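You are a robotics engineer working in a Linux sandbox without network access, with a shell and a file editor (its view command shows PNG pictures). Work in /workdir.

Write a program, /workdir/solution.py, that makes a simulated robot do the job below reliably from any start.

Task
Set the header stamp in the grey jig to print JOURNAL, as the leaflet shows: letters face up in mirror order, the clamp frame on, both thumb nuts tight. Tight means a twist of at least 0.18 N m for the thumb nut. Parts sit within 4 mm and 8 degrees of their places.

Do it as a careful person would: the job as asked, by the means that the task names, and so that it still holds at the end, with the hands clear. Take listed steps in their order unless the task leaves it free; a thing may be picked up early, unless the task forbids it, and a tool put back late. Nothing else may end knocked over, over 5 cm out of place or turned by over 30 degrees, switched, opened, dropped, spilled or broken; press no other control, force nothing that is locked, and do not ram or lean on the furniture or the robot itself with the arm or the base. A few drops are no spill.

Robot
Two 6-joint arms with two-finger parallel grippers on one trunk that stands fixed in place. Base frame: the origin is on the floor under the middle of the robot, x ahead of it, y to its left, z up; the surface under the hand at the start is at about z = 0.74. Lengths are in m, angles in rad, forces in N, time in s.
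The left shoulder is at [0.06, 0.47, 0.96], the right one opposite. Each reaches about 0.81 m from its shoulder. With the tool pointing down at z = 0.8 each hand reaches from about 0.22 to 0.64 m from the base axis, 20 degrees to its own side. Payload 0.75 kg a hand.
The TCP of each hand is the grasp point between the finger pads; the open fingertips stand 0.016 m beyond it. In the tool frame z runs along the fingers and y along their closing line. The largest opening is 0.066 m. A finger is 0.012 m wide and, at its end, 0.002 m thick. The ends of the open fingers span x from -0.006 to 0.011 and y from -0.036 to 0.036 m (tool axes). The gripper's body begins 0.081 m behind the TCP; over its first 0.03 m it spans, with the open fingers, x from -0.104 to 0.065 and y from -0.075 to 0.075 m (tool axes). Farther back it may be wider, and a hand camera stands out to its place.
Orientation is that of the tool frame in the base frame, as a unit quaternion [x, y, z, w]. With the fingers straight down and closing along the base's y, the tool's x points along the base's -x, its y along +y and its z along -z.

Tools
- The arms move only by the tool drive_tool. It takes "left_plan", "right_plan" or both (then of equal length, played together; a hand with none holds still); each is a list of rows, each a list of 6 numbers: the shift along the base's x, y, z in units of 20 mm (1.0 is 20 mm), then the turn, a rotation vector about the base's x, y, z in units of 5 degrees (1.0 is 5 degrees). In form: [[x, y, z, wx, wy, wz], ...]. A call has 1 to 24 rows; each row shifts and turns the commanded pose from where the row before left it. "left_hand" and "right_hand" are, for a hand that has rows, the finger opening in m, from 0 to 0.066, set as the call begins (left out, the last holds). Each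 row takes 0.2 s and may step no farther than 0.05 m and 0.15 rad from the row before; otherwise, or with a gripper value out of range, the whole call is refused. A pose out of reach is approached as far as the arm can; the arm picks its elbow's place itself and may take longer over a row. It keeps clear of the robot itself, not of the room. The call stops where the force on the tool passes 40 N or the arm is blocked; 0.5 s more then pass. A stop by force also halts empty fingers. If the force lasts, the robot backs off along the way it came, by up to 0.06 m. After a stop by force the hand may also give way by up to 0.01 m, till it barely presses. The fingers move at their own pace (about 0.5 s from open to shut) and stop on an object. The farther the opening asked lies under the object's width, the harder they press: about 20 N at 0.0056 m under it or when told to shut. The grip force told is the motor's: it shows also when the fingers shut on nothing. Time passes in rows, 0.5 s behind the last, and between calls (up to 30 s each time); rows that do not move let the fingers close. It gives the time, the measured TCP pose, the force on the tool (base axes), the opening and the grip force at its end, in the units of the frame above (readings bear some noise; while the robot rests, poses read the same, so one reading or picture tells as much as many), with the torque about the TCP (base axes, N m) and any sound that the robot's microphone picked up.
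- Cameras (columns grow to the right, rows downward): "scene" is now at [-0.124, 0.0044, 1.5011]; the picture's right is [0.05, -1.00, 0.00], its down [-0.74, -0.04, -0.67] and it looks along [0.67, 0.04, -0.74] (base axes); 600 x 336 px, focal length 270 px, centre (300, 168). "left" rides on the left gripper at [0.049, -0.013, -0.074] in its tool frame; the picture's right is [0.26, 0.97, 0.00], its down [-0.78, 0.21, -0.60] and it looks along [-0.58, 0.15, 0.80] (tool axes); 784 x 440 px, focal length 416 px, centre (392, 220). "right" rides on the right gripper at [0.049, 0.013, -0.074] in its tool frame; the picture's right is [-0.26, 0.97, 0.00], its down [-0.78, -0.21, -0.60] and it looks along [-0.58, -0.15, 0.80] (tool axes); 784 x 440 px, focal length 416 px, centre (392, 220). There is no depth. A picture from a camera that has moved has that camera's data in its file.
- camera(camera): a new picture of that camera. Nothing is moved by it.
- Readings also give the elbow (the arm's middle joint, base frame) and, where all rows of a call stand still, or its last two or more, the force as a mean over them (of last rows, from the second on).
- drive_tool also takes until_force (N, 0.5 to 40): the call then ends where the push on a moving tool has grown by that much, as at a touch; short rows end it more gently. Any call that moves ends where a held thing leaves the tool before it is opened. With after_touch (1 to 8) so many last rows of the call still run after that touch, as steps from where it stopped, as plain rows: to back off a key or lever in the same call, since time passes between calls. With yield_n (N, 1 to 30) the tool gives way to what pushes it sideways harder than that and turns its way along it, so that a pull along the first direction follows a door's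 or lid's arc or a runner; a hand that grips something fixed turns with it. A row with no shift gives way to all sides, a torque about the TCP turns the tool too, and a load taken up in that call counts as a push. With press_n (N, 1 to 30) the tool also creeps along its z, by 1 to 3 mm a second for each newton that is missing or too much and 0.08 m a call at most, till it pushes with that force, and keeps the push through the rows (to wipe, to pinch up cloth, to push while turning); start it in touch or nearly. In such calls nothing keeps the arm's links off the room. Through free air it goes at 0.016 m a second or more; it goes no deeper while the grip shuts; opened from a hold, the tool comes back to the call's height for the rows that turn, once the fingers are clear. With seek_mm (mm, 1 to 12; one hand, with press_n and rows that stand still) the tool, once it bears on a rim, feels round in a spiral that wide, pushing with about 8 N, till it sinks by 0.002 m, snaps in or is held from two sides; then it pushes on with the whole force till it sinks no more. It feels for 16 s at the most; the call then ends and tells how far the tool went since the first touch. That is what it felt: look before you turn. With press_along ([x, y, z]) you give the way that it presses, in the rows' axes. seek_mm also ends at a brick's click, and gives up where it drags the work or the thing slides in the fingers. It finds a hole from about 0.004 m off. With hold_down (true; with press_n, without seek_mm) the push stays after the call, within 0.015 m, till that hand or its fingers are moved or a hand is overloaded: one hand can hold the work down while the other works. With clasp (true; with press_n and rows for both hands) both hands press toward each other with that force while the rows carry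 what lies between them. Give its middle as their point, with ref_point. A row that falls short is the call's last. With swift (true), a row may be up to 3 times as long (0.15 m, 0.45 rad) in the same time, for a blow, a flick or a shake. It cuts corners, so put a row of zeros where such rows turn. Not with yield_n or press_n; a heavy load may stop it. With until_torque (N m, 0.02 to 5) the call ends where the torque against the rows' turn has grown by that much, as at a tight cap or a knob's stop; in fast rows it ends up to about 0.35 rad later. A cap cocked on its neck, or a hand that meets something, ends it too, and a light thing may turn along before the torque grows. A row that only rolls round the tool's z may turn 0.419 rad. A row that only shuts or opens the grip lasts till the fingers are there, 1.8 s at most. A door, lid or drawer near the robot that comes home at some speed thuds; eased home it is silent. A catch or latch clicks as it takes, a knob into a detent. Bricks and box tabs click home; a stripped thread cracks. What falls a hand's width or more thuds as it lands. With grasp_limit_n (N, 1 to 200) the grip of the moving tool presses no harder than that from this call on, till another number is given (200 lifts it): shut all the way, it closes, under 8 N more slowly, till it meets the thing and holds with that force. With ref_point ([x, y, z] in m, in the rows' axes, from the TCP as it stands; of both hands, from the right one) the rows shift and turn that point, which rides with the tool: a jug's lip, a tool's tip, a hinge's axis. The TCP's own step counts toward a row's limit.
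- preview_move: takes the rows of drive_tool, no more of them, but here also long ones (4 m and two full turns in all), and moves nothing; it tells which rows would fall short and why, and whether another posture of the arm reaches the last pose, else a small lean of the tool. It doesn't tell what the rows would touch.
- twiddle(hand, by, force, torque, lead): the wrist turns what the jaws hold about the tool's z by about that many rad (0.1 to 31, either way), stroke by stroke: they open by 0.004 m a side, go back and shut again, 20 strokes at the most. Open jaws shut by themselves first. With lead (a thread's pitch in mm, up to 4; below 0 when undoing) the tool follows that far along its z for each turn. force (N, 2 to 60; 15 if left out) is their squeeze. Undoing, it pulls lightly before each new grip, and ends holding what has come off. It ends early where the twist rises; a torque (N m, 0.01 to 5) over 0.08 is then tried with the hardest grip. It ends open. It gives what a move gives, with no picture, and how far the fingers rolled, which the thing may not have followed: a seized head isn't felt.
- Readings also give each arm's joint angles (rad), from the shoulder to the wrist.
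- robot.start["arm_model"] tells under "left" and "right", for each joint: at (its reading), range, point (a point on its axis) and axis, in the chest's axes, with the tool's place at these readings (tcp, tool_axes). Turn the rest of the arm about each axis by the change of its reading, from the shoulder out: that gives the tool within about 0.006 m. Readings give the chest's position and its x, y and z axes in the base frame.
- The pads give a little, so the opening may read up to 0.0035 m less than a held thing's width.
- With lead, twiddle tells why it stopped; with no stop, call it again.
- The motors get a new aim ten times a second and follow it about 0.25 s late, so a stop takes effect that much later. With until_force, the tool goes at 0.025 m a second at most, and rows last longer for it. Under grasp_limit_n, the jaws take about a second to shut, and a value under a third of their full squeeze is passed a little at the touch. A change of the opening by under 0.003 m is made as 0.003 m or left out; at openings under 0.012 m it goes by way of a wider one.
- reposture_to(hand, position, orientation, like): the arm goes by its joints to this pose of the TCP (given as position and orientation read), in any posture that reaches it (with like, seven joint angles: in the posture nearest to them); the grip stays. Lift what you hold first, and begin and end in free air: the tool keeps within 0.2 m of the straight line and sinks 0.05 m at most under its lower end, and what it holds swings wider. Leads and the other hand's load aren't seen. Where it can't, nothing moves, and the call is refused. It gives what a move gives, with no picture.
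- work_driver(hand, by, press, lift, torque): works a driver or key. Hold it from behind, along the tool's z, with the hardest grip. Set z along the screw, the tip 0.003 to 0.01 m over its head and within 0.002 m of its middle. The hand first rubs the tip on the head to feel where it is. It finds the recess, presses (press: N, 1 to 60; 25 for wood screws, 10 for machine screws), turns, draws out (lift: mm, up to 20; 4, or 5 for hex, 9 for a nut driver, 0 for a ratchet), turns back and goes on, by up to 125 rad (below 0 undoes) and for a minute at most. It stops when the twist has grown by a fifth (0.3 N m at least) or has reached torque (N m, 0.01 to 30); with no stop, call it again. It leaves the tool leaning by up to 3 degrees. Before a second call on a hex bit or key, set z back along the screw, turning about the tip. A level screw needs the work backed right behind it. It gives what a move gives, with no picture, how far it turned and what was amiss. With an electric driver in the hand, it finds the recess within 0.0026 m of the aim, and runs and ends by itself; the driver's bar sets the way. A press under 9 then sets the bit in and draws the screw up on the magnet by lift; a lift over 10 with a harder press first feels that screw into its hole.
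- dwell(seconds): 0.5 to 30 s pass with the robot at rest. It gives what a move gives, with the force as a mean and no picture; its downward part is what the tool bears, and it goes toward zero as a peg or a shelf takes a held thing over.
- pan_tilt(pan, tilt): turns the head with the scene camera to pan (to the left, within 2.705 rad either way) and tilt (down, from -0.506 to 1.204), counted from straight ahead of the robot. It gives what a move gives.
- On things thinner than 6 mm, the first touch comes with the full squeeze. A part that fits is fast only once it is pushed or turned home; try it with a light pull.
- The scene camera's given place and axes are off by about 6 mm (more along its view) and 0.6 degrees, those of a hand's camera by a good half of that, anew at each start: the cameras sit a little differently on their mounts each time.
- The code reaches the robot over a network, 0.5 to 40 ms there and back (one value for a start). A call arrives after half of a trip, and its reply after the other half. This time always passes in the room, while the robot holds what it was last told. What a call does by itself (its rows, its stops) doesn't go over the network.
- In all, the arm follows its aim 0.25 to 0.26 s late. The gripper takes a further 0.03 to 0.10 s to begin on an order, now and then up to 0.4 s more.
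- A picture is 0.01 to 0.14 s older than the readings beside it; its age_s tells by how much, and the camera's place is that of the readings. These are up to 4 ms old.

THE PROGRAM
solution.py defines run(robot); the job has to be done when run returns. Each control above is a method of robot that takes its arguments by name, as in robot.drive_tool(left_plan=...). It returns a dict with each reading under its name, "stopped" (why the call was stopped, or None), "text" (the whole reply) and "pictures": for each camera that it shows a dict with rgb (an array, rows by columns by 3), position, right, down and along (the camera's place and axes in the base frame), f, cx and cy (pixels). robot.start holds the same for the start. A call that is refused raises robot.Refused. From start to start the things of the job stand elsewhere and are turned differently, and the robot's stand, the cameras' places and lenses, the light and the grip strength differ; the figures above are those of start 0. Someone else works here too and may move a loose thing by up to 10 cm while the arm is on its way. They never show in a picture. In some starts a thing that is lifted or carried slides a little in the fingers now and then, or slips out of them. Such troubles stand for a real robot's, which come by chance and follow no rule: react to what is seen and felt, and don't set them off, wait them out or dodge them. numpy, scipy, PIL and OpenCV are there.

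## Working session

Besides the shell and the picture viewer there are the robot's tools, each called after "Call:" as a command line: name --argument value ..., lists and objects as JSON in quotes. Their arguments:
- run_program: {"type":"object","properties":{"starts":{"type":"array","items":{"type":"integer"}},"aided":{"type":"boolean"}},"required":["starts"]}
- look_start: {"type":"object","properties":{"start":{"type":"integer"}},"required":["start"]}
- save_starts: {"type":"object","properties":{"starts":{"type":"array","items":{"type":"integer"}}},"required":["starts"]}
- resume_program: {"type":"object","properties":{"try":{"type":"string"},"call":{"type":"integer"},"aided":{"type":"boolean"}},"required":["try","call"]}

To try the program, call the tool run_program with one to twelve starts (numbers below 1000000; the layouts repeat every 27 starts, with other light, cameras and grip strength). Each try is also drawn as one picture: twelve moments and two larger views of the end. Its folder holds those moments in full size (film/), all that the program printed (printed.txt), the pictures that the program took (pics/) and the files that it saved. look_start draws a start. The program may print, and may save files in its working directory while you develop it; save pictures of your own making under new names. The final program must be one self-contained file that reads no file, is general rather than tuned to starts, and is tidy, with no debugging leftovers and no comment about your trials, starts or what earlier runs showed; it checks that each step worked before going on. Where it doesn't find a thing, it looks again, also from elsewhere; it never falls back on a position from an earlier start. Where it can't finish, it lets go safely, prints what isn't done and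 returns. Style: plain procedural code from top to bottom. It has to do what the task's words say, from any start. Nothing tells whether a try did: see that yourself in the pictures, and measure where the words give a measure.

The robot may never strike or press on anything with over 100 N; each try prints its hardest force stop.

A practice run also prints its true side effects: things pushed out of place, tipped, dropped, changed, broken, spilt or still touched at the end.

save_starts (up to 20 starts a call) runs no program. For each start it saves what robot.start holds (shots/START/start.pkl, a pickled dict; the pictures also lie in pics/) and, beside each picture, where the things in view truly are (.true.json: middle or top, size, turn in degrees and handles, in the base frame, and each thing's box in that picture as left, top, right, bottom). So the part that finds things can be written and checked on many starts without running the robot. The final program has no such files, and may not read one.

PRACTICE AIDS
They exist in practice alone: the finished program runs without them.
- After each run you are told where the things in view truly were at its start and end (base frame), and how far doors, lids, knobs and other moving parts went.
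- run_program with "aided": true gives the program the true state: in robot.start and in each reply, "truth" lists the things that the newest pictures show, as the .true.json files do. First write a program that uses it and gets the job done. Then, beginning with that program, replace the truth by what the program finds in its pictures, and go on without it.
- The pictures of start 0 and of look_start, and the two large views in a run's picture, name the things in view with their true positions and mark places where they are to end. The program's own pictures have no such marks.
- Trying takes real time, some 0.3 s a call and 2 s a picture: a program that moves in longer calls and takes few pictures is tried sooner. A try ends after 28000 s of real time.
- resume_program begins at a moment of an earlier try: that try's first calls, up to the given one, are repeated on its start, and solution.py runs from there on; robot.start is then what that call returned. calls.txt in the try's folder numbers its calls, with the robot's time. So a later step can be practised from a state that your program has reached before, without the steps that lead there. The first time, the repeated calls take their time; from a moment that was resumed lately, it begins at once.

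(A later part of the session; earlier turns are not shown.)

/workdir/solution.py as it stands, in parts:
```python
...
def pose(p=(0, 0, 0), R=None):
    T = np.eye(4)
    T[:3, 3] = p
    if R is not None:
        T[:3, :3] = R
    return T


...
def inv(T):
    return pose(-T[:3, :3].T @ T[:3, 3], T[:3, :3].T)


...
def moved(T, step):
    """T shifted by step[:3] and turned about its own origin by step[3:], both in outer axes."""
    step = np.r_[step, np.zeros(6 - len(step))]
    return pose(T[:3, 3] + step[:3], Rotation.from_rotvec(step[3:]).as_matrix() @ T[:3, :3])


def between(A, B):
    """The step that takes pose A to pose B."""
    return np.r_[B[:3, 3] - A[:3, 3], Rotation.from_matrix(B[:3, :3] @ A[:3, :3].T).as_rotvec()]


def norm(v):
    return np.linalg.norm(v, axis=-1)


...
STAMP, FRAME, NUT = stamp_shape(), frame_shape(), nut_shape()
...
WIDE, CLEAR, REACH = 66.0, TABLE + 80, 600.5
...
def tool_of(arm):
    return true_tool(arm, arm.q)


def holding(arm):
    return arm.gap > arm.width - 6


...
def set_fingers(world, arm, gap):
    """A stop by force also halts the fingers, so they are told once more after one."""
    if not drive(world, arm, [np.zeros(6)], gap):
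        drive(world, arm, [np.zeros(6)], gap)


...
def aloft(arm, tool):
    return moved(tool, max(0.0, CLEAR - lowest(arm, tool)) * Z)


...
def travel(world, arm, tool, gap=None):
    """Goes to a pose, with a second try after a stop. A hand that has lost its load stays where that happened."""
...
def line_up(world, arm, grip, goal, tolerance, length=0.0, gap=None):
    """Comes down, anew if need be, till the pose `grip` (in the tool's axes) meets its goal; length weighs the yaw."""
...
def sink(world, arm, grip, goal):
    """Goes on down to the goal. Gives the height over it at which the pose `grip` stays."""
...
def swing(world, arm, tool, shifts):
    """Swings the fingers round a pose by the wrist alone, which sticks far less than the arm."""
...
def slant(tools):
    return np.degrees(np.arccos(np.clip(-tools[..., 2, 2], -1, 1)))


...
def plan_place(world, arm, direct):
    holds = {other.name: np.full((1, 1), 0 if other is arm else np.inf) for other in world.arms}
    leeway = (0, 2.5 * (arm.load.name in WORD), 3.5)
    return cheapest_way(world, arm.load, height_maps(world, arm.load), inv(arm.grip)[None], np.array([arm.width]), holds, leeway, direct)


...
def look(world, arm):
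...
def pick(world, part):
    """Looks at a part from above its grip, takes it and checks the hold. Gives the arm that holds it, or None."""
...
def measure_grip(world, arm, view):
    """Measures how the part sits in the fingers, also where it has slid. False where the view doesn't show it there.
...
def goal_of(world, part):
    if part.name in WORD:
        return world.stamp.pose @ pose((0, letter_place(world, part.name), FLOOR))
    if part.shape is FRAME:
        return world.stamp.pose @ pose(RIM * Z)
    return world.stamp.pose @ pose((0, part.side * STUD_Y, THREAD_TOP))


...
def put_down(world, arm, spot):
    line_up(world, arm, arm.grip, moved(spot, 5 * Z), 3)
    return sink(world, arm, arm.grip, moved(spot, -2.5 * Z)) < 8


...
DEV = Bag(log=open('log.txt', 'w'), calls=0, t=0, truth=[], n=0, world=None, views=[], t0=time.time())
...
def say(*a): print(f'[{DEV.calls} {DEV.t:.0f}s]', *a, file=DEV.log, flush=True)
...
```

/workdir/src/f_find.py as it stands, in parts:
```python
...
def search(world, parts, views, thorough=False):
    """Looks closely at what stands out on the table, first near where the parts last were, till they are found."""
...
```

```bash
cd /workdir && grep -n "" runs/034_start73/log.txt | awk -F: '{print}' | sed -n 1,400p | cut -c1-220 | grep -n -E "^[0-9]+:\[?(37[0-9]|38[0-9]|39[0-9]|40[0-9]|41[0-9]|42[0-9])" | head -100; head -5 runs/034_start73/log.txt | cut -c1-200
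```

```text
182:182:[370 713s]    roll 0.07 True q5 2.33 twist 0.13 gap 24.6 pads [  0.2 -92.2  55.3]
183:183:[370 713s]  TWIST 0.33
184:184:[371 714s]    fingers 38.0 -> 37.7 force 0.1
185:185:[372 716s]     travel right True [462. -72. 836.] miss -1.3 1.2 -0.0 -0.1 0.1 -0.0 gap 37.7
186:186:[373 717s]    fingers 66.0 -> 65.7 force 0.0
187:187:[374 717s]   refind first nut True score 0.79 alike 0.82 n 138 moved 0.3 1.2 -0.1 0.1 -0.1 0.0 | truth-est [ 2.7 -0.7 -0.4] yaw 5.0 tilt 0
188:188:[374 717s] TIGHT first nut True ('0.3 -90.9 45.9 0.1 -0.1 -0.2', '| truth-est [ 2.7 -0.7 -0.4] yaw 5.0 tilt 0') [-85.0, -146.0]
189:189:[374 717s]  SEATED second nut False 176.4 -56.0 -52.0 0.0 -0.1 -0.2 in stamp 176.1 35.4 -0.0 0.0 -0.1 -0.2
190:190:[374 717s] PART second nut real 918s cpu 45s
191:191:[374 717s]  plan second nut left cost 11.5 final True w 25.5 tool in part [-5.2  4.4 19.5] z [ 0.47 -0.4  -0.79] x [-0.6  0.5 -0.6] to 461.3 112.7 792.0 0.0 0.0 0.2 lean 0
192:192:[375 723s]     travel right True [ 300. -400.  980.] miss 0.1 -0.6 1.7 0.2 -0.2 -0.0 gap 65.7
193:193:[376 726s]     travel left True [590.  97. 830.] miss -1.8 -0.6 -4.2 0.4 0.7 -0.1 gap 65.8
194:194:[377 726s]   refind second nut True score 0.79 alike 0.78 n 141 moved -1.1 -0.8 -0.4 0.1 -0.1 0.0 | truth-est [ 4.5 -2.  -0.1] yaw -56.0 tilt 0
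195:195:[377 726s]  SEATED second nut False 175.2 -56.7 -52.4 0.1 -0.2 -0.2 in stamp 175.0 34.7 -0.4 0.1 -0.2 -0.2
196:196:[378 728s]       miss -1.2 0.1 -1.7 -0.2 -0.2 -0.1 elbow 0.60
197:197:[378 728s]    line_up True -1.1 0.1 -1.6 -0.2 -0.2 -0.1 z 3.6
198:198:[379 729s]    sink -1.4 -0.3 -0.8 -0.1 0.0 -0.1 in stamp 173.6 34.4 -1.3 -0.0 -0.1 -0.4
199:199:[380 730s]    fingers 0 -> 24.2 force 33.0
200:200:[380 730s]  plan left left cost 7.5 final True w 25.5 tool in part [-8.   1.9 18.6] z [ 0.47 -0.4  -0.79] x [-0.6  0.5 -0.6] to 461.3 112.7 792.0 0.0 0.0 40.2 lean 0
201:201:[381 735s]     travel left True [454. 109. 837.] miss 2.7 0.3 2.2 -0.0 -0.6 0.3 gap 24.2
202:202:[382 735s]   grip False score 0.47 alike 0.00 n 122 moved 3.4 -1.5 -1.3 3.9 -0.7 0.1 gap 24.2 | truth-est [ 1.6 -2.1  1.5] yaw -55.6 tilt 1
203:203:[382 735s]  plan left left cost 7.5 final True w 25.5 tool in part [-8.   1.9 18.6] z [ 0.47 -0.4  -0.79] x [-0.6  0.5 -0.6] to 461.3 112.7 792.0 0.0 0.0 40.2 lean 0
204:204:[383 739s]     travel left True [454. 109. 837.] miss -0.3 0.1 1.2 -0.3 0.1 -0.2 gap 24.2
205:205:[384 739s]   grip False score 0.41 alike 0.00 n 127 moved -0.3 0.4 -3.9 -0.4 0.1 0.0 gap 24.2 | truth-est [ 5.3 -4.2  4.3] yaw -55.0 tilt 1
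206:206:[385 742s]       miss -0.0 -0.3 -0.6 0.3 0.1 0.4 elbow 1.45
207:207:[385 742s]    line_up True -0.1 -0.2 -0.6 0.3 0.1 0.4 z 61.0
208:208:[386 743s]    sink 0.8 -2.8 6.8 -0.3 -0.6 -0.5 in stamp 0.8 89.3 57.8 -0.5 -0.5 39.5
209:209:[387 747s]    swing 16 [2. 0. 0.] in stamp 2.1 87.9 57.7 -0.6 -1.1 38.9
210:210:[388 751s]    swing 16 [3.5 0.  0. ] in stamp 2.4 86.5 55.3 -1.0 -0.9 38.5
211:211:[388 751s]  plan left left cost 7.5 final True w 25.5 tool in part [-8.   1.9 18.6] z [ 0.47 -0.4  -0.79] x [-0.6  0.5 -0.6] to 461.3 112.7 792.0 0.0 0.0 40.2 lean 0
212:212:[389 754s]     travel left True [454. 109. 837.] miss 0.5 2.9 -0.7 0.1 0.3 0.3 gap 24.2
213:213:[390 754s]   grip False score 0.51 alike 0.00 n 131 moved 1.6 -1.0 -1.0 3.6 2.1 -0.1 gap 24.2 | truth-est [ 3.4 -3.2  0.2] yaw -55.4 tilt 2
214:214:[391 757s]       miss 2.4 -0.0 5.9 -0.3 -0.9 -0.0 elbow 1.47
215:215:[392 759s]       miss 2.1 -0.6 5.0 0.1 -0.4 -0.4 elbow 1.46
216:216:[393 760s]       miss 2.2 -1.2 4.4 -0.1 -0.3 -0.5 elbow 1.46
217:217:[394 762s]    line_up False 2.2 -1.6 4.2 -0.3 -0.7 0.2 z 61.0
218:218:[394 762s]  plan left left cost 7.5 final True w 25.5 tool in part [-8.   1.9 18.6] z [ 0.47 -0.4  -0.79] x [-0.6  0.5 -0.6] to 461.3 112.7 792.0 0.0 0.0 40.2 lean 0
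219:219:[395 765s]     travel left True [454. 109. 837.] miss 0.8 1.6 -0.6 0.4 0.1 0.2 gap 24.4
220:220:[396 765s]   grip False score 0.50 alike 0.00 n 124 moved 1.1 -1.5 -0.5 4.4 2.0 -0.1 gap 24.4 | truth-est [ 3.6 -2.4  0.6] yaw -55.3 tilt 2
221:221:[397 768s]       miss 2.5 -1.6 5.2 -0.5 -0.8 -0.2 elbow 1.46
222:222:[398 770s]       miss 1.7 -1.6 4.7 -0.2 -0.6 -0.5 elbow 1.46
223:223:[399 772s]       miss 1.5 -0.4 4.6 0.1 -0.4 -0.3 elbow 1.46
224:224:[400 773s]    line_up False 2.4 -1.2 4.4 -0.2 -0.3 -0.3 z 61.0
225:225:[400 773s]  plan left left cost 7.5 final True w 25.5 tool in part [-8.   1.9 18.6] z [ 0.47 -0.4  -0.79] x [-0.6  0.5 -0.6] to 461.3 112.7 792.0 0.0 0.0 40.2 lean 0
226:226:[401 777s]     travel left True [454. 109. 837.] miss 0.3 0.2 -0.7 -0.2 -0.1 -0.0 gap 24.4
227:227:[402 777s]   grip False score 0.47 alike 0.00 n 130 moved 1.0 -1.1 -0.5 3.9 1.9 -0.1 gap 24.4 | truth-est [ 4.1 -2.4 -0.3] yaw -55.1 tilt 2
228:228:[403 780s]       miss 2.1 -0.4 5.4 -0.3 -0.7 -0.4 elbow 1.47
229:229:[404 781s]       miss 2.1 -1.0 4.6 -0.3 -0.7 -0.3 elbow 1.46
230:230:[405 783s]       miss 1.9 -1.5 4.5 0.1 -0.4 -0.3 elbow 1.46
231:231:[406 785s]    line_up False 1.9 -1.7 4.4 -0.4 -0.4 -0.1 z 61.0
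232:232:[406 785s]  plan left left cost 8.9 final False w 25.5 tool in part [-8.   1.9 18.6] z [ 0.47 -0.4  -0.79] x [-0.6  0.5 -0.6] to 350.0 70.0 740.0 0.0 0.0 30.0 lean 0
233:233:[407 789s]     travel left True [342.  68. 784.] miss 23.1 -5.9 33.3 -2.2 -3.5 0.0 gap 24.2
234:234:[408 789s]   stamp left False score 0.28 alike 0.00 n 141 seen-model -0.3 0.2 -0.4 -0.2 0.1 0.1 rest 
235:235:[408 789s]   grip False score 0.52 alike 0.00 n 131 moved 1.5 -0.7 5.6 1.3 2.5 -0.1 gap 24.2 | truth-est [ 3.4 -1.8 -4.8] yaw -55.0 tilt 3
236:236:[409 792s]    ! drive_tool stopped in row 3 (left hand): the force on the tool passed its limit at 40 N (the readings are from after the stop); the commanded pose is now the measured one stopped in row 3 (left hand):
237:237:[409 792s]    line_up False 28.2 -6.3 50.7 -2.3 -3.3 0.3 z 5.0
238:238:[410 794s]    ! drive_tool stopped in row 10 (left hand): the force on the tool passed its limit at 40 N (the readings are from after the stop); the commanded pose is now the measured one stopped in row 10 (left hand
239:239:[410 794s]    sink 19.9 -3.8 54.4 -2.1 -3.3 0.4 in stamp -91.5 45.9 51.9 -2.9 -2.6 30.2
240:240:[410 794s]  plan left left cost 8.9 final False w 25.5 tool in part [-8.   1.9 18.6] z [ 0.47 -0.4  -0.79] x [-0.6  0.5 -0.6] to 350.0 70.0 740.0 0.0 0.0 30.0 lean 0
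241:241:[411 798s]     travel left True [342.  68. 784.] miss -0.6 -7.8 21.0 -0.5 -1.7 -1.3 gap 24.4
242:242:[412 798s]   grip True score 0.57 alike 0.00 n 135 moved -0.9 -1.2 4.4 2.2 9.9 -0.1 gap 24.4 | truth-est [ 4.  -1.5 -1.1] yaw -54.7 tilt 12
243:243:[413 801s]    ! drive_tool stopped in row 3 (left hand): the force on the tool passed its limit at 40 N (the readings are from after the stop); the commanded pose is now the measured one stopped in row 3 (left hand):
244:244:[413 801s]    line_up False 8.3 -16.3 47.0 -1.7 2.2 -0.0 z 5.0
245:245:[414 803s]    ! drive_tool stopped in row 9 (left hand): the force on the tool passed its limit at 40 N (the readings are from after the stop); the commanded pose is now the measured one stopped in row 9 (left hand):
246:246:[414 803s]    sink 7.0 -9.3 54.2 -0.6 -2.7 -1.5 in stamp -104.4 40.5 51.7 -1.3 -2.5 28.2
247:247:[415 804s]    fingers 40.5 -> 40.2 force 0.0
248:248:[416 806s]     travel left True [342.  68. 784.] miss 9.4 -3.9 20.8 -0.3 -2.1 -1.1 gap 41.4
249:249:[417 807s]    fingers 66.0 -> 65.7 force 0.0
250:250:[418 807s]   refind second nut False score 0.24 alike 0.30 n 157 moved 4.7 10.1 22.5 85.3 -157.7 5.1 | truth-est [-63.  -23.7 -61.6] yaw 43.5 tilt 180
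251:251:[419 816s]     travel left True [300. 400. 980.] miss -10.2 5.0 -19.7 0.7 2.0 1.0 gap 65.9
252:252:[422 822s]     travel left True [305.  -9. 904.] miss -2.4 4.0 -6.5 0.4 0.7 -0.0 gap 65.9
253:253:[423 822s]   stamp left False score 0.46 alike 0.00 n 154 seen-model -0.2 -0.1 -0.4 -0.3 -0.1 -0.1 rest 
254:254:[423 822s]   noticed second nut FALLEN 295.4 46.9 753.5 0.0 -180.0 -0.2 lean 180 | truth-est [ 3.6  0.1 -1. ] yaw -28.8 tilt 180
255:255:[423 822s]  SEATED second nut False -165.9 -65.9 -38.5 0.4 -180.0 -0.2 in stamp -166.2 26.9 13.5 -0.4 -180.0 -0.2
256:256:[423 822s] PART second nut real 1198s cpu 74s
257:257:[423 822s]  plan second nut right cost 49.0 final False w 25.5 tool in part [-3.5 -6.1 -4.6] z [0.32 0.56 0.77] x [ 0.4  0.7 -0.6] to 350.0 63.5 752.6 -69.3 69.3 69.3 lean 90
258:258:[424 828s]     travel left True [300. 400. 980.] miss 0.7 -3.1 3.3 -0.6 -0.4 -0.1 gap 65.9
259:259:[425 832s]     travel right True [329. -12. 830.] miss -0.3 -1.5 -1.8 -0.1 -0.4 0.1 gap 65.7
260:260:[426 832s]   refind second nut True score 0.80 alike 0.51 n 166 moved 0.1 0.0 1.3 0.9 0.4 0.0 | truth-est [ 3.6  0.  -2.2] yaw -65.0 tilt 180
261:261:[426 832s]  SEATED second nut False -165.8 -65.9 -37.3 0.4 -179.6 -1.5 in stamp -166.1 26.9 14.7 -0.3 -179.6 -1.5
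262:262:[427 834s]       miss 3.2 8.2 19.4 1.6 -0.9 -0.2 elbow 1.16
263:263:[428 836s]    line_up False 5.1 8.3 19.1 2.0 -1.9 0.6 z 18.7
264:264:[428 836s]  SEATED second nut False -165.8 -65.9 -37.3 0.4 -179.6 -1.5 in stamp -166.1 26.9 14.7 -0.4 -179.6 -1.5
265:265:[428 836s] PART second nut real 1216s cpu 76s
266:266:[428 836s]  plan second nut left cost 48.6 final False w 25.5 tool in part [-2.4  6.6 -4.6] z [ 0.22 -0.6   0.77] x [ 0.3 -0.7 -0.6] to 350.0 76.5 752.6 69.3 69.3 -69.3 lean 90
267:267:[429 842s]     travel right True [ 300. -400.  980.] miss 0.8 2.6 1.9 0.2 0.2 -0.2 gap 40.6
[209 0s]  SEATED first nut False 204.3 346.0 -51.9 0.0 -0.1 -0.2 in stamp 205.5 253.2 0.1 0.0 -0.1 -0.2
[209 0s] PART first nut real 437s cpu 2s
[209 0s]  plan first nut left cost 5.8 final True w 25.5 tool in part [-4.5  2.6 20.1] z [ 0.41 -0.23 -0.88] x [-0.8  0.4 -0.5] to 462.8 -71.5 792.0 0.0 0.0 -49.8 lean 0
[210 426s]     travel left True [630. 296. 831.] miss 1.1 -1.9 1.3 -0.1 0.5 -0.0 gap 65.9
[211 426s]   refind first nut True score 0.81 alike 0.82 n 141 moved 0.9 0.1 -0.2 0.1 -0.0 0.0 | truth-est [ 4.1 -3.6 -0.5] yaw 34.0 tilt 0
```

```bash
cd /workdir && cat dev/m.py; python3 dev/m.py runs/034_start73/d382_grip.jpg runs/034_start73/d390_grip.jpg runs/034_start73/d402_grip.jpg runs/034_start73/d408_grip.jpg runs/034_start73/d412_grip.jpg runs/034_start73/d418_refind.jpg; ls runs/034_start73/film
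```

```text
import cv2,numpy as np,sys
ims=[cv2.imread(f) for f in sys.argv[1:]]
while len(ims)%2: ims.append(0*ims[0])
cv2.imwrite('v/a.png',np.vstack([np.hstack(ims[k:k+2]) for k in range(0,len(ims),2)]))
00_0s.png
01_42s.png
02_86s.png
03_180s.png
04_258s.png
05_365s.png
06_487s.png
07_667s.png
08_862s.png
09_1021s.png
10_1154s.png
11_1281s.png
```

View /workdir/v/a.png

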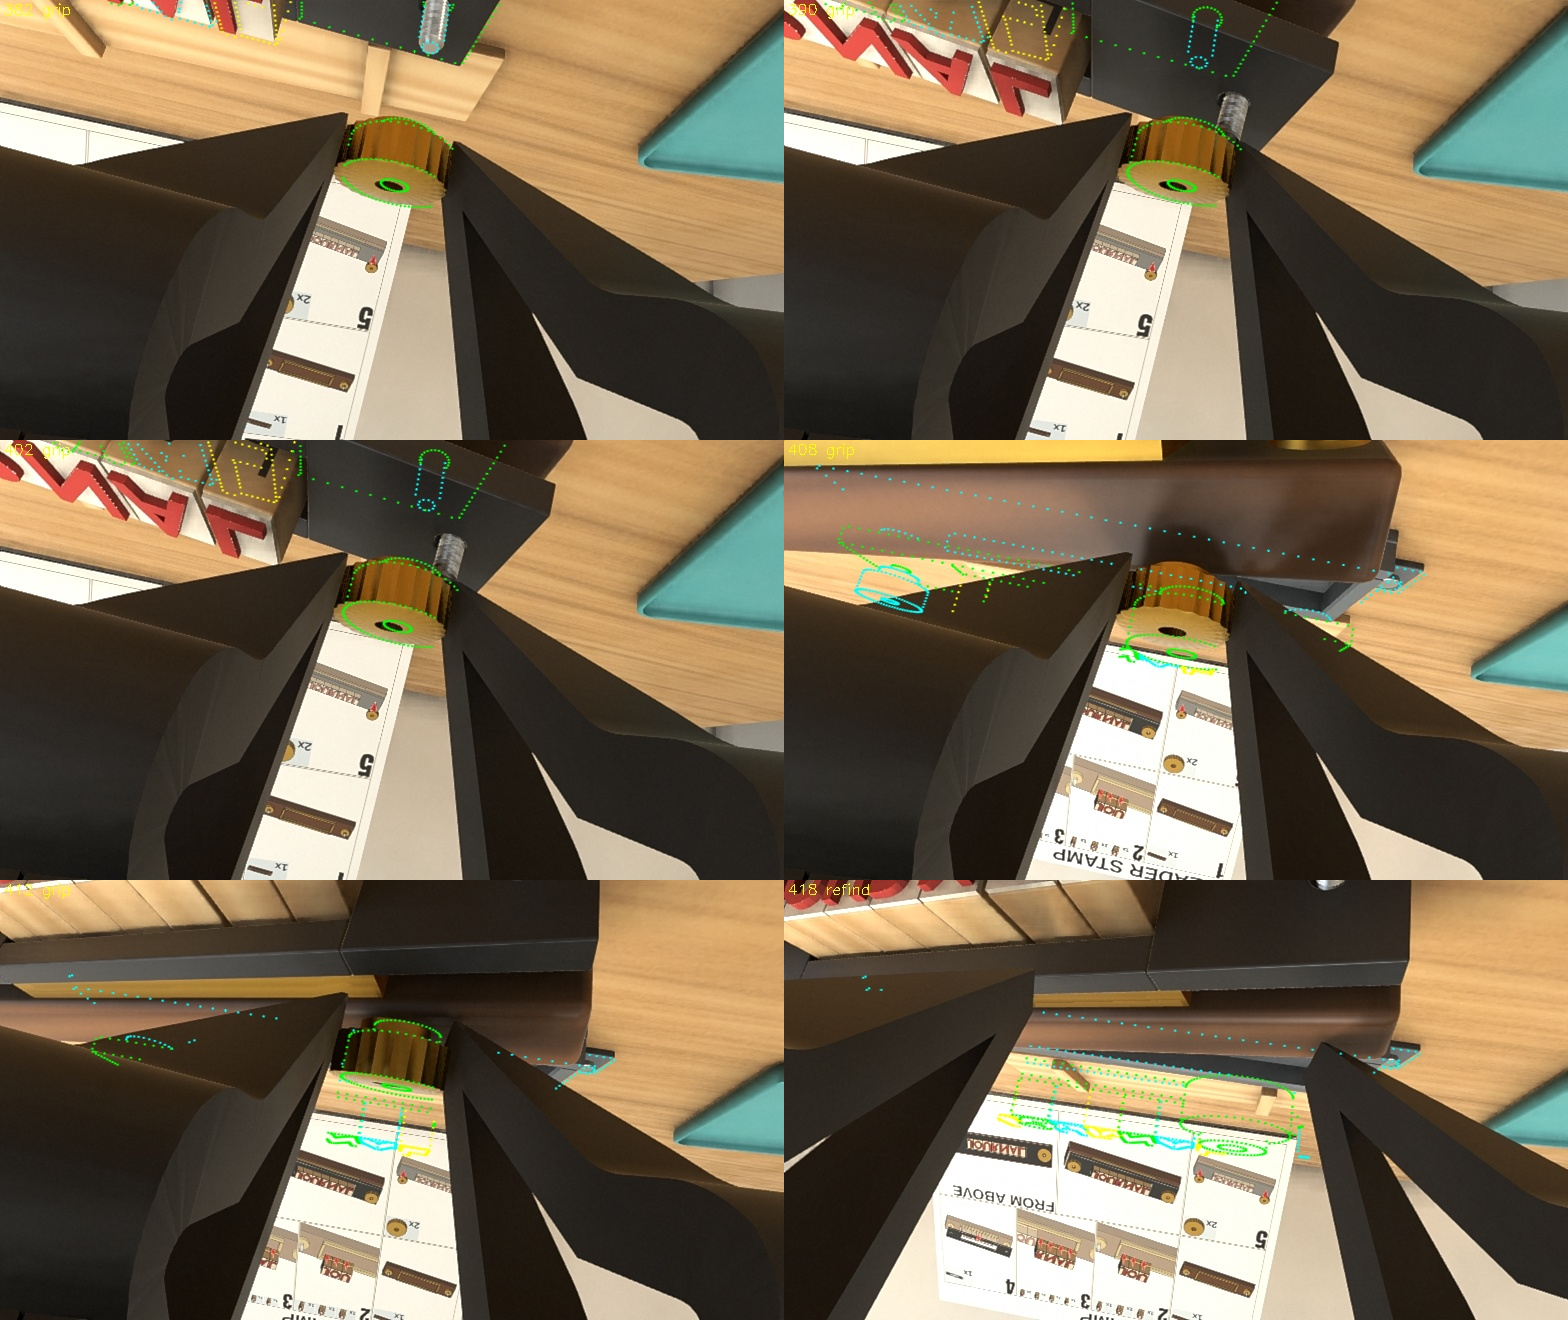

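```bash
cd /workdir && cat > dev/nutstat.py <<'E'
import re,glob,sys,numpy as np
for f in sorted(glob.glob('runs/0[1-9]*/log.txt')):
    if int(f[5:8])<int(sys.argv[1]): continue
    L=open(f).read().split('\n'); cur=None
    for i,l in enumerate(L):
        m=re.search(r'plan (first nut|second nut) (\w+) cost ([\d.]+) final (\w+) w [\d.]+ tool in part \[(.*?)\] z \[(.*?)\] x \[(.*?)\] to (\S+) (\S+)',l)
        if m:
            z=np.array(m[6].split(),float); x=np.array(m[7].split(),float)
            out=[]
            for k in L[i+1:]:
                if 'PART' in k or re.search(r'plan (first|second) nut',k): break
                if ' grip ' in k: out.append('G'+re.search(r'grip (\w)\w+ score ([\d.]+)',k).expand(r'\1\2'))
                elif ' sink ' in k: s=k.split('sink')[1].split(); out.append(f'S({s[0]},{s[1]},{s[2]})')
                elif ' swing ' in k: s=k.split('in stamp')[1].split(); out.append(f'W({s[0]},{abs(float(s[1]))-92.1:.1f},{s[2]})')
                elif 'line_up False' in k: out.append('LF')
                elif 'SEATED' in k: out.append('seat'+k.split('nut')[1].split()[0][0])
            if len(out)>1 and m[4]=='True': print(f[5:16],m[2][0],'c',m[3],f'slant {np.degrees(np.arccos(-z[2])):.0f} xz {x[2]:.1f} x {m[8]}',' '.join(out)[:210])
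E
python3 dev/nutstat.py 15
```

```text
015_start22 r c 0.0 slant 0 xz -0.0 x 464.1 S(-0.5,1.5,1.6) GT0.70 S(-0.2,0.4,1.0) seatT
015_start22 l c 3.9 slant 0 xz -0.1 x 464.1 S(-0.7,-0.3,-0.1) GT0.75 LF GT0.71 LF GT0.73 LF GT0.73 LF GT0.74 S(0.7,-1.3,8.6) W(-0.0,-4.6,59.6) W(1.6,-2.9,59.4) GT0.75 S(-1.0,1.3,1.6) seatF
015_start22 l c 3.9 slant 0 xz -0.1 x 464.0 S(1.3,-0.6,-0.0) GT0.75 S(0.2,-0.4,2.6) seatT
015_start9/ r c 0.0 slant 0 xz -0.0 x 508.0 S(-0.7,-0.5,-0.7) GF0.26 GF0.27 S(-0.1,-0.3,4.0) W(0.3,0.0,54.3) seatT
015_start9/ l c 3.2 slant 0 xz -0.1 x 508.3 S(0.4,-0.9,0.6) GF0.28 GF0.30 LF GF0.31 LF GF0.31 S(1.7,-1.0,6.0) W(-0.9,-2.0,51.3) seatT
024_start14 r c 1.0 slant 11 xz -0.2 x 513.0 seatF S(0.4,0.2,-0.2) GT0.64 S(1.4,1.5,7.8) W(2.9,-3.4,57.6) W(1.9,-1.0,52.3) seatT
024_start14 l c 8.5 slant 34 xz -0.6 x 512.6 seatF S(-0.7,1.2,-1.3) GT0.62 LF GT0.62 S(-0.9,0.5,1.2) seatT
025_start47 r c 1.2 slant 11 xz -0.2 x 518.6 seatF S(-1.1,0.1,-1.0) GT0.69 S(2.3,1.5,7.0) W(2.0,-1.1,53.6) seatT
025_start47 l c 0.2 slant 8 xz -0.1 x 517.6 seatF S(-1.0,1.4,-1.2) GT0.74 S(2.6,-2.1,6.7) W(2.0,-1.6,53.7) seatT
030_start43 r c 0.0 slant 0 xz -0.0 x 462.9 seatF S(0.0,0.5,0.8) GT0.71 S(-0.5,0.4,1.6) seatT
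030_start43 r c 2.7 slant 20 xz -0.3 x 463.9 seatF S(1.0,-0.2,1.2) GT0.64 S(1.5,2.3,6.4) W(3.1,3.6,56.4) W(2.5,1.0,51.1) seatT
030_start48 r c 1.8 slant 16 xz 0.3 x 466.9 seatF S(-0.3,1.4,0.7) seatF
030_start48 r c 0.0 slant 0 xz -0.0 x 466.9 seatF S(-0.2,-1.4,-1.8) GT0.67 S(0.9,0.9,6.1) W(0.6,0.0,51.0) seatT
030_start48 l c 1.3 slant 11 xz -0.2 x 467.2 seatF S(-0.2,-0.2,-0.3) GT0.76 S(-1.1,0.9,2.1) seatT
031_start57 l c 9.7 slant 36 xz -0.6 x 470.5 seatF S(-1.2,1.4,-0.8) GT0.60 S(0.3,-0.5,1.2) seatT
031_start57 l c 0.0 slant 0 xz -0.0 x 471.9 seatF S(-1.0,0.8,-0.2) GT0.77 S(-1.0,0.8,1.0) seatT
031_start61 l c 6.0 slant 28 xz -0.5 x 465.6 seatF S(-0.4,0.6,0.5) GT0.63 S(1.2,-1.4,3.9) W(0.1,0.7,49.8) seatT
031_start61 l c 0.0 slant 0 xz -0.0 x 463.9 seatF S(0.9,-0.3,0.5) GT0.75 S(1.0,-1.3,6.9) W(2.6,-3.0,58.0) W(5.3,-3.2,56.2) GT0.71 GT0.65 S(0.9,0.5,1.6) seatT
032_start59 l c 0.4 slant 8 xz -0.1 x 458.3 seatF S(-2.0,3.7,-3.4) seatF
032_start59 l c 0.6 slant 11 xz -0.2 x 458.6 seatF S(-1.4,1.1,-1.3) GT0.71 S(-1.0,0.5,1.6) seatT
032_start59 l c 0.0 slant 0 xz -0.0 x 456.1 seatF S(-0.3,0.1,-0.7) GT0.72 S(-0.1,-0.4,0.7) seatT
032_start64 l c 7.2 slant 30 xz -0.5 x 475.5 seatF S(-2.1,0.2,-1.3) GT0.63 S(0.0,0.5,0.4) seatT
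032_start64 l c 3.8 slant 22 xz 0.4 x 475.7 seatF S(0.0,0.4,-1.0) seatF
032_start64 l c 2.3 slant 11 xz -0.2 x 475.7 seatF S(-0.9,1.2,-0.3) GF0.54 GF0.53 S(1.0,-0.7,5.9) W(3.6,-2.4,56.6) W(4.7,-3.4,56.2) GT0.69 S(0.5,-1.4,4.7) W(2.9,-2.9,55.8) W(3.8,-3.5,55.2) GT0.62 S(1.1,0.3,4.4) W(3.6,-2.0,55.5) W(5.4,-3.3,55.4) GT0.72 S(0
032_start64 l c 0.0 slant 0 xz -0.0 x 475.8 seatF S(-0.2,-0.2,-0.1) GT0.74 S(-1.2,0.9,1.0) seatT
032_start66 l c 7.5 slant 32 xz -0.5 x 461.8 seatF S(-0.8,-0.5,-0.4) GT0.69 S(0.1,-1.5,5.3) W(-0.0,1.8,51.5) seatT
032_start66 l c 0.0 slant 0 xz -0.0 x 461.4 seatF S(-1.1,1.4,-1.9) GT0.77 S(0.2,-0.5,2.1) seatT
033_start58 r c 2.0 slant 16 xz -0.3 x 462.3 seatF S(0.5,-0.4,-0.5) GT0.69 S(1.4,1.6,7.3) W(3.4,-3.9,58.0) W(4.0,-5.4,57.0) GF0.48 S(0.7,0.4,3.2) seatT
033_start58 l c 0.0 slant 0 xz -0.0 x 462.0 seatF S(-1.3,0.6,-1.0) GT0.78 S(-0.3,-0.3,1.3) seatT
033_start62 r c 1.2 slant 11 xz -0.2 x 467.6 seatF S(-1.0,-0.5,-1.3) GT0.58 S(0.1,-0.2,0.6) seatT
033_start62 l c 0.4 slant 8 xz -0.1 x 466.8 seatF S(0.2,-1.2,1.1) seatF
033_start62 l c 0.5 slant 8 xz -0.1 x 466.9 seatF S(0.1,-0.8,1.2) GT0.69 S(-1.1,1.0,1.4) seatT
033_start65 l c 1.1 slant 11 xz -0.2 x 469.9 seatF S(-2.8,0.3,-1.6) GT0.66 S(1.2,-0.0,2.2) seatT
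033_start65 l c 0.0 slant 0 xz -0.0 x 471.2 seatF S(-1.2,-0.6,-0.6) GT0.76 S(-0.0,0.1,1.0) seatT
033_start67 r c 3.3 slant 22 xz 0.4 x 471.0 seatF S(-1.4,-1.3,-2.0) GT0.75 S(0.6,0.6,1.5) seatT
033_start67 l c 0.0 slant 0 xz -0.0 x 470.1 seatF S(0.0,-0.7,0.7) GT0.69 S(-0.9,-0.1,1.6) seatT
033_start72 r c 1.8 slant 16 xz -0.3 x 458.3 seatF S(-1.5,-2.4,-2.2) GF0.36 GF0.38 S(2.3,1.7,6.7) W(4.7,-3.4,57.1) W(5.6,-1.5,53.5) seatF
033_start72 r c 0.0 slant 0 xz -0.0 x 458.4 seatF S(0.5,-0.0,0.6) GT0.74 S(1.7,1.0,7.4) W(5.1,-1.9,57.2) W(7.3,1.2,54.9) GT0.65 GT0.66 S(-0.3,-0.3,0.8) seatT
033_start72 l c 0.4 slant 8 xz 0.1 x 458.2 seatF S(-1.8,3.5,-4.9) GF0.37 GF0.37 S(1.0,-0.9,5.7) W(2.7,-3.0,56.5) W(2.9,-4.3,56.3) GF0.37 S(1.1,-0.9,5.2) W(2.5,-2.4,56.1) W(3.1,-4.9,55.7) GF0.42 S(1.6,-0.1,1.5) seatT
033_start73 l c 5.8 slant 28 xz -0.5 x 462.8 seatF S(-2.0,1.2,-2.3)
034_start73 l c 5.8 slant 28 xz -0.5 x 462.8 seatF S(-2.1,-0.7,-2.1) seatF
034_start73 r c 0.1 slant 0 xz -0.0 x 462.2 seatF S(0.1,-1.0,-1.1) GT0.72 S(1.7,1.4,6.6) W(1.6,-1.2,52.2) seatT
034_start73 l c 11.5 slant 38 xz -0.6 x 461.3 seatF S(-1.4,-0.3,-0.8) GF0.47 GF0.41 S(0.8,-2.8,6.8) W(2.1,-4.2,57.7) W(2.4,-5.6,55.3) GF0.51 LF GF0.50 LF GF0.47 LF GF0.52 LF S(19.9,-3.8,54.4) GT0.57 LF S(7.0,-9.3,54.2) seatF
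034_start73 l c 0.0 slant 0 xz -0.0 x 460.9 seatF LF seatF
034_start73 l c 0.0 slant 0 xz -0.0 x 460.9 seatF LF
```

```bash
cd /workdir && ls runs/034_start73/pics | sed -n 1,200p | tr '\n' ' ' | head -c 1500; python3 - <<'E'
import pickle,cv2,numpy as np,sys
sys.path.insert(0,'dev')
from types import SimpleNamespace
V=pickle.load(open('runs/034_start73/views.pkl','rb'))
ims=[]
for v in V:
    if v.call in (384,390,402,408):
        ims.append(cv2.resize(np.ascontiguousarray(v.rgb[60:230,310:530,::-1]),None,fx=3.5,fy=3.5,interpolation=cv2.INTER_CUBIC))
        print(v.call,[(t['name'],t['centre'],t.get('tilt')) for t in v.truth if t['name'] in('thumb nut','header stamp block','clamp frame')])
cv2.imwrite('v/a.png',np.vstack([np.hstack(ims[:2]),np.hstack(ims[2:])]))
E
```

```text
244_left.json 244_left.png 246_left.json 246_left.png 255_scene.json 255_scene.png 257_left.json 257_left.png 260_left.json 260_left.png 267_left.json 267_left.png 273_left.json 273_left.png 276_scene.json 276_scene.png 278_left.json 278_left.png 281_right.json 281_right.png 288_right.json 288_right.png 294_right.json 294_right.png 296_right.json 296_right.png 302_right.json 302_right.png 311_right.json 311_right.png 418_right.json 418_right.png 421_left.json 421_left.png 426_left.json 426_left.png 428_left.json 428_left.png 435_left.json 435_left.png 441_left.json 441_left.png 447_left.json 447_left.png 454_left.json 454_left.png 458_left.json 458_left.png 464_left.json 464_left.png 467_scene.json 467_scene.png 469_left.json 469_left.png 472_right.json 472_right.png 477_left.json 477_left.png 482_right.json 482_right.png 490_right.json 490_right.png 494_right.json 494_right.png 499_right.json 499_right.png 505_right.json 505_right.png 509_scene.json 509_scene.png 511_left.json 511_left.png 513_left.json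 513_left.png 516_right.json 516_right.png 521_left.json 521_left.png 528_left.json 528_left.png 531_left.json 531_left.png 536_left.json 536_left.png 541_left.json 541_left.png 544_left.json 544_left.png 552_left.json 552_left.png 555_scene.json 555_scene.png 557_left.json 557_left.png 559_left.json 559_left.png 561_left.json 561_left.png 563_left.json 563_left.png 565_left.json 565_left.png 568_right.json 568_right.png 570_right.json 570_right.png 573_right.json 573_right.pn384 [('clamp frame', [0.466, 0.02, 0.782], 0), ('thumb nut', [0.465, -0.071, 0.792], 0), ('thumb nut', [0.466, 0.109, 0.826], 1), ('header stamp block', [0.465, 0.021, 0.772], 0)]
390 [('clamp frame', [0.465, 0.03, 0.794], 6), ('thumb nut', [0.465, -0.062, 0.794], 6), ('thumb nut', [0.467, 0.111, 0.823], 2), ('header stamp block', [0.464, 0.032, 0.784], 6)]
402 [('clamp frame', [0.465, 0.028, 0.794], 7), ('thumb nut', [0.465, -0.064, 0.794], 7), ('thumb nut', [0.467, 0.109, 0.823], 2), ('header stamp block', [0.464, 0.03, 0.784], 7)]
408 [('clamp frame', [0.382, -0.008, 0.761], 130), ('thumb nut', [0.396, -0.099, 0.757], 130), ('thumb nut', [0.379, 0.061, 0.806], 3), ('header stamp block', [0.389, -0.005, 0.767], 130)]
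```

View /workdir/v/a.png

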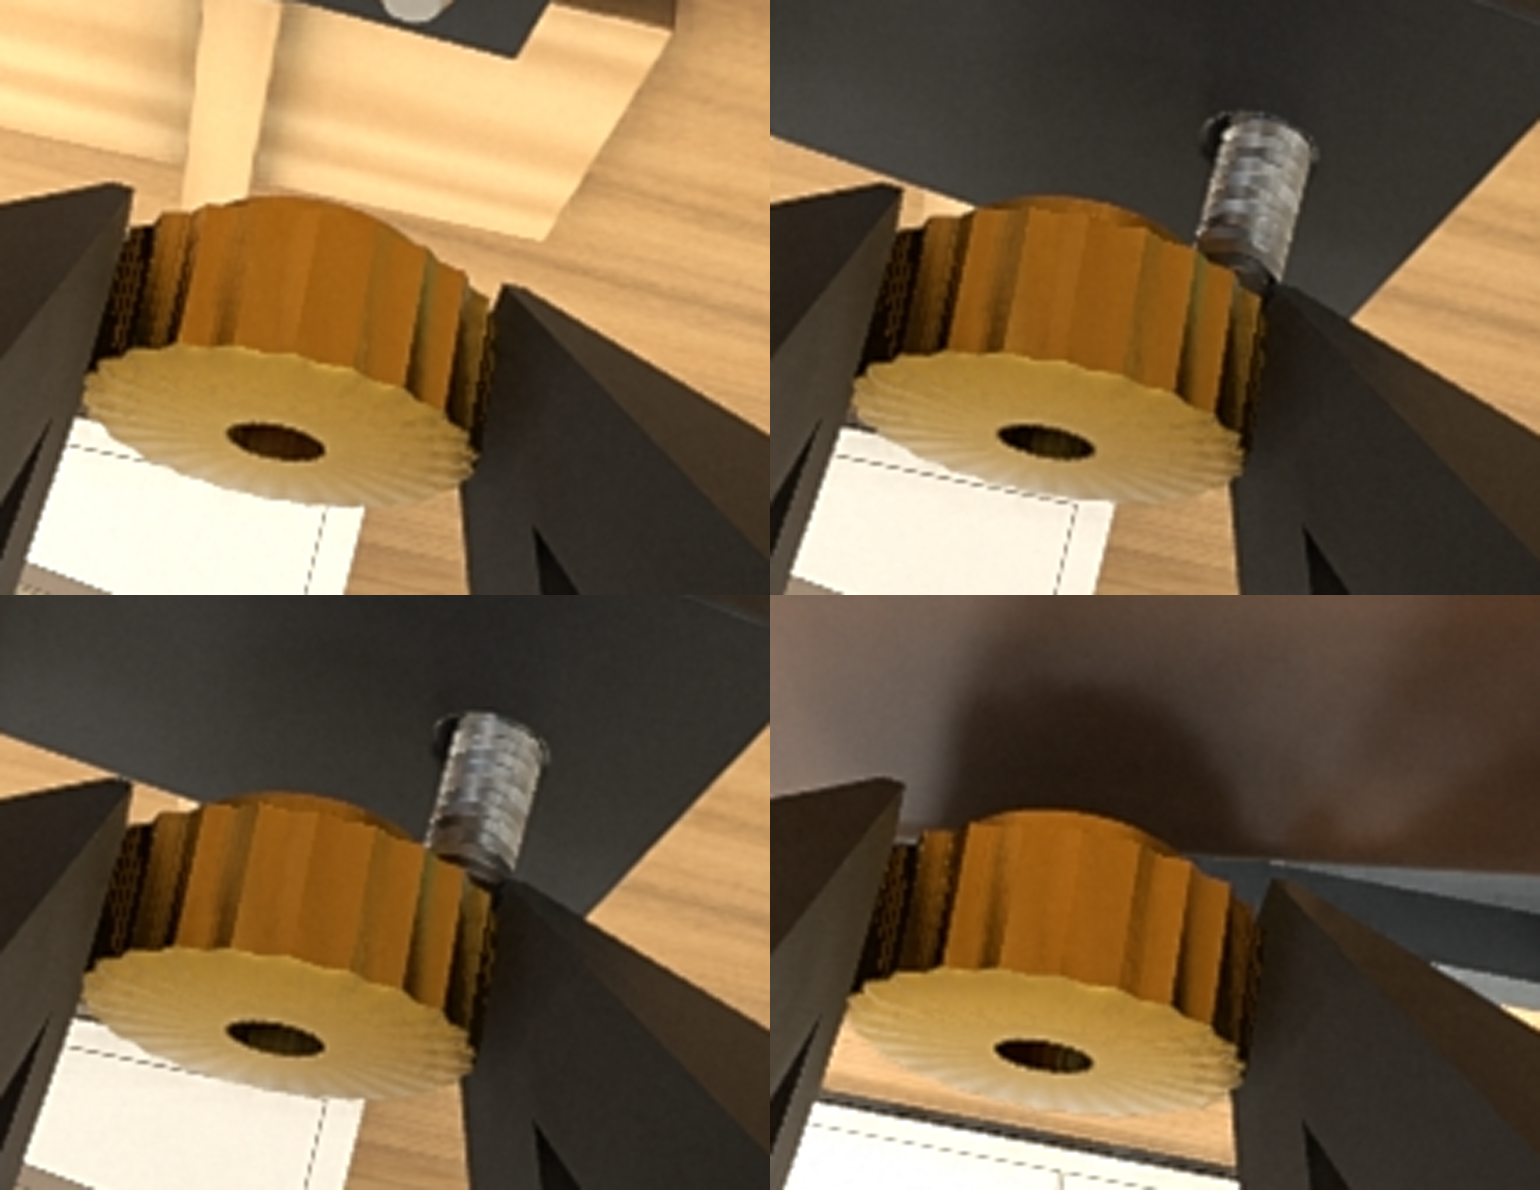

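```bash
cd /workdir && cat build.py; cat dev/x9.py; cat dev/sm.sh; cat dev/ed.py
```

```text
import sys,glob,base64,re
s=''.join(open(f).read() for f in sorted(glob.glob('src/*.py')))
a=sys.argv[1:]
if a:
    s+=open('dev/hooks.py').read()
    if len(a)>1:
        s+=f"\nSTATE={base64.b64encode(open(a[1],'rb').read())!r}\nCALL={re.findall(r'[0-9]+',a[1])[-1]}\n"+open(a[2]).read()
compile(s,'solution.py','exec');open('solution.py','w').write(s);print(len(s.split('\n')),'lines')
def experiment(w):
    assemble(w); stand_clear(w); print('left:', [p.name for p in w.parts.values() if not p.done])
grep -E 'SEATED|DONE|TIGHT|TWIST|END|False|!|Trace|Error|NONE' $1/log.txt | grep -v 'stamp .* False\|DONE.*True\|roll .* False' | cut -c1-${2:-150}
def edit(p, pairs):
    s=open(p).read()
    for a,b in pairs:
        if isinstance(a,tuple): a=s[s.index(a[0]):s.index(a[1],s.index(a[0])) if a[1] else None]
        assert a in s,a
        s=s.replace(a,b)
    open(p,'w').write(s)
```

```bash
cd /workdir && cat > dev/x20.py <<'E'

def find_frame(w): return False
_search = search
def search(w, parts, views, thorough=False): return _search(w, [p for p in parts if p.shape is NUT], views, thorough)
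def circles(r0, r1, n=15, laps=2):
    t = np.linspace(0, 2 * np.pi * laps, n); r = np.linspace(r0, r1, n)
    return [*np.c_[r * np.cos(t), r * np.sin(t), 0 * t], np.zeros(3)]
def assemble(w):
    rng = np.random.default_rng(int(w.stamp.pose[0, 3] * 1000) % 1000)
    for name in ('first nut', 'second nut'):
        part = w.parts[name]
        if part.pose is None: continue
        part.goal = goal_of(w, part); home = part.pose
        arm = None
        for _ in range(3):
            if arm is None and part.pose is not None: arm = pick(w, part)
        if arm is None: continue
        for n in range(24):
            part.goal = goal_of(w, part); plan = plan_place(w, arm, True)
            if not plan.final: break
            travel(w, arm, moved(plan.place, 26 * Z) @ inv(arm.grip))
            if not holding(arm): break
            if n % 4 == 0:
                stamp = w.stamp.pose; measure_grip(w, arm, look(w, arm)); plan.place = w.stamp.pose @ inv(stamp) @ plan.place
                a = rng.uniform(0, 2 * np.pi); off = rng.uniform(1.3, 2.3) * np.array([np.cos(a), np.sin(a), 0]); order = rng.permutation(4)
            goal = moved(plan.place, off); kind = 'ABCD'[order[n % 4]]
            inward = (arm.shoulder - goal[:3, 3]) * [1, 1, 0]; inward /= norm(inward)
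            if not line_up(w, arm, arm.grip, moved(goal, 9 * Z), 0.7): continue
            at = lambda z, s=0: moved(goal, (z - 52) * Z + s * inward)
            here = lambda: np.round(between(plan.place, tool_of(arm) @ arm.grip)[:3] + 52 * Z, 1)
            depth = {'A': 51, 'B': 54, 'C': 51, 'D': 53}[kind]
            sink(w, arm, arm.grip, at(depth)); first = here(); blocked = first[2] > (54.5 if depth == 51 else 55.7)
            if blocked:
                T, c = {'A': (at(49), circles(2, 2)), 'B': (at(54), circles(2.2, 2.2)), 'C': (at(51, 3), circles(2.5, 2.5)), 'D': (at(53, 1.5), circles(1, 4, 22, 3))}[kind]
                swing(w, arm, T @ inv(arm.grip), c)
            second = here()
            if depth > 51: sink(w, arm, arm.grip, at(51))
            say('RESULT', kind, arm.name, f'slant {slant(tool_of(arm)):.0f}', 'off', np.round(off[:2], 1), f'inw {off @ inward:.1f}', 'blocked', blocked, first, second, here(), 'OK' if here()[2] < 54.3 else 'MISS', [(t['centre'], t.get('tilt')) for t in DEV.truth if t['name'] == 'header stamp block'])
        if holding(arm):
            travel(w, arm, moved(home, 25 * Z) @ inv(arm.grip)); put_down(w, arm, home); set_fingers(w, arm, 40)
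            part.pose = home
        arm.load = None; travel(w, arm, aloft(arm, tool_of(arm)), WIDE)
E
python3 build.py dev && cat dev/x20.py >> solution.py && python3 -c "compile(open('solution.py').read(),'s','exec')"
```

```text
1868 lines
```

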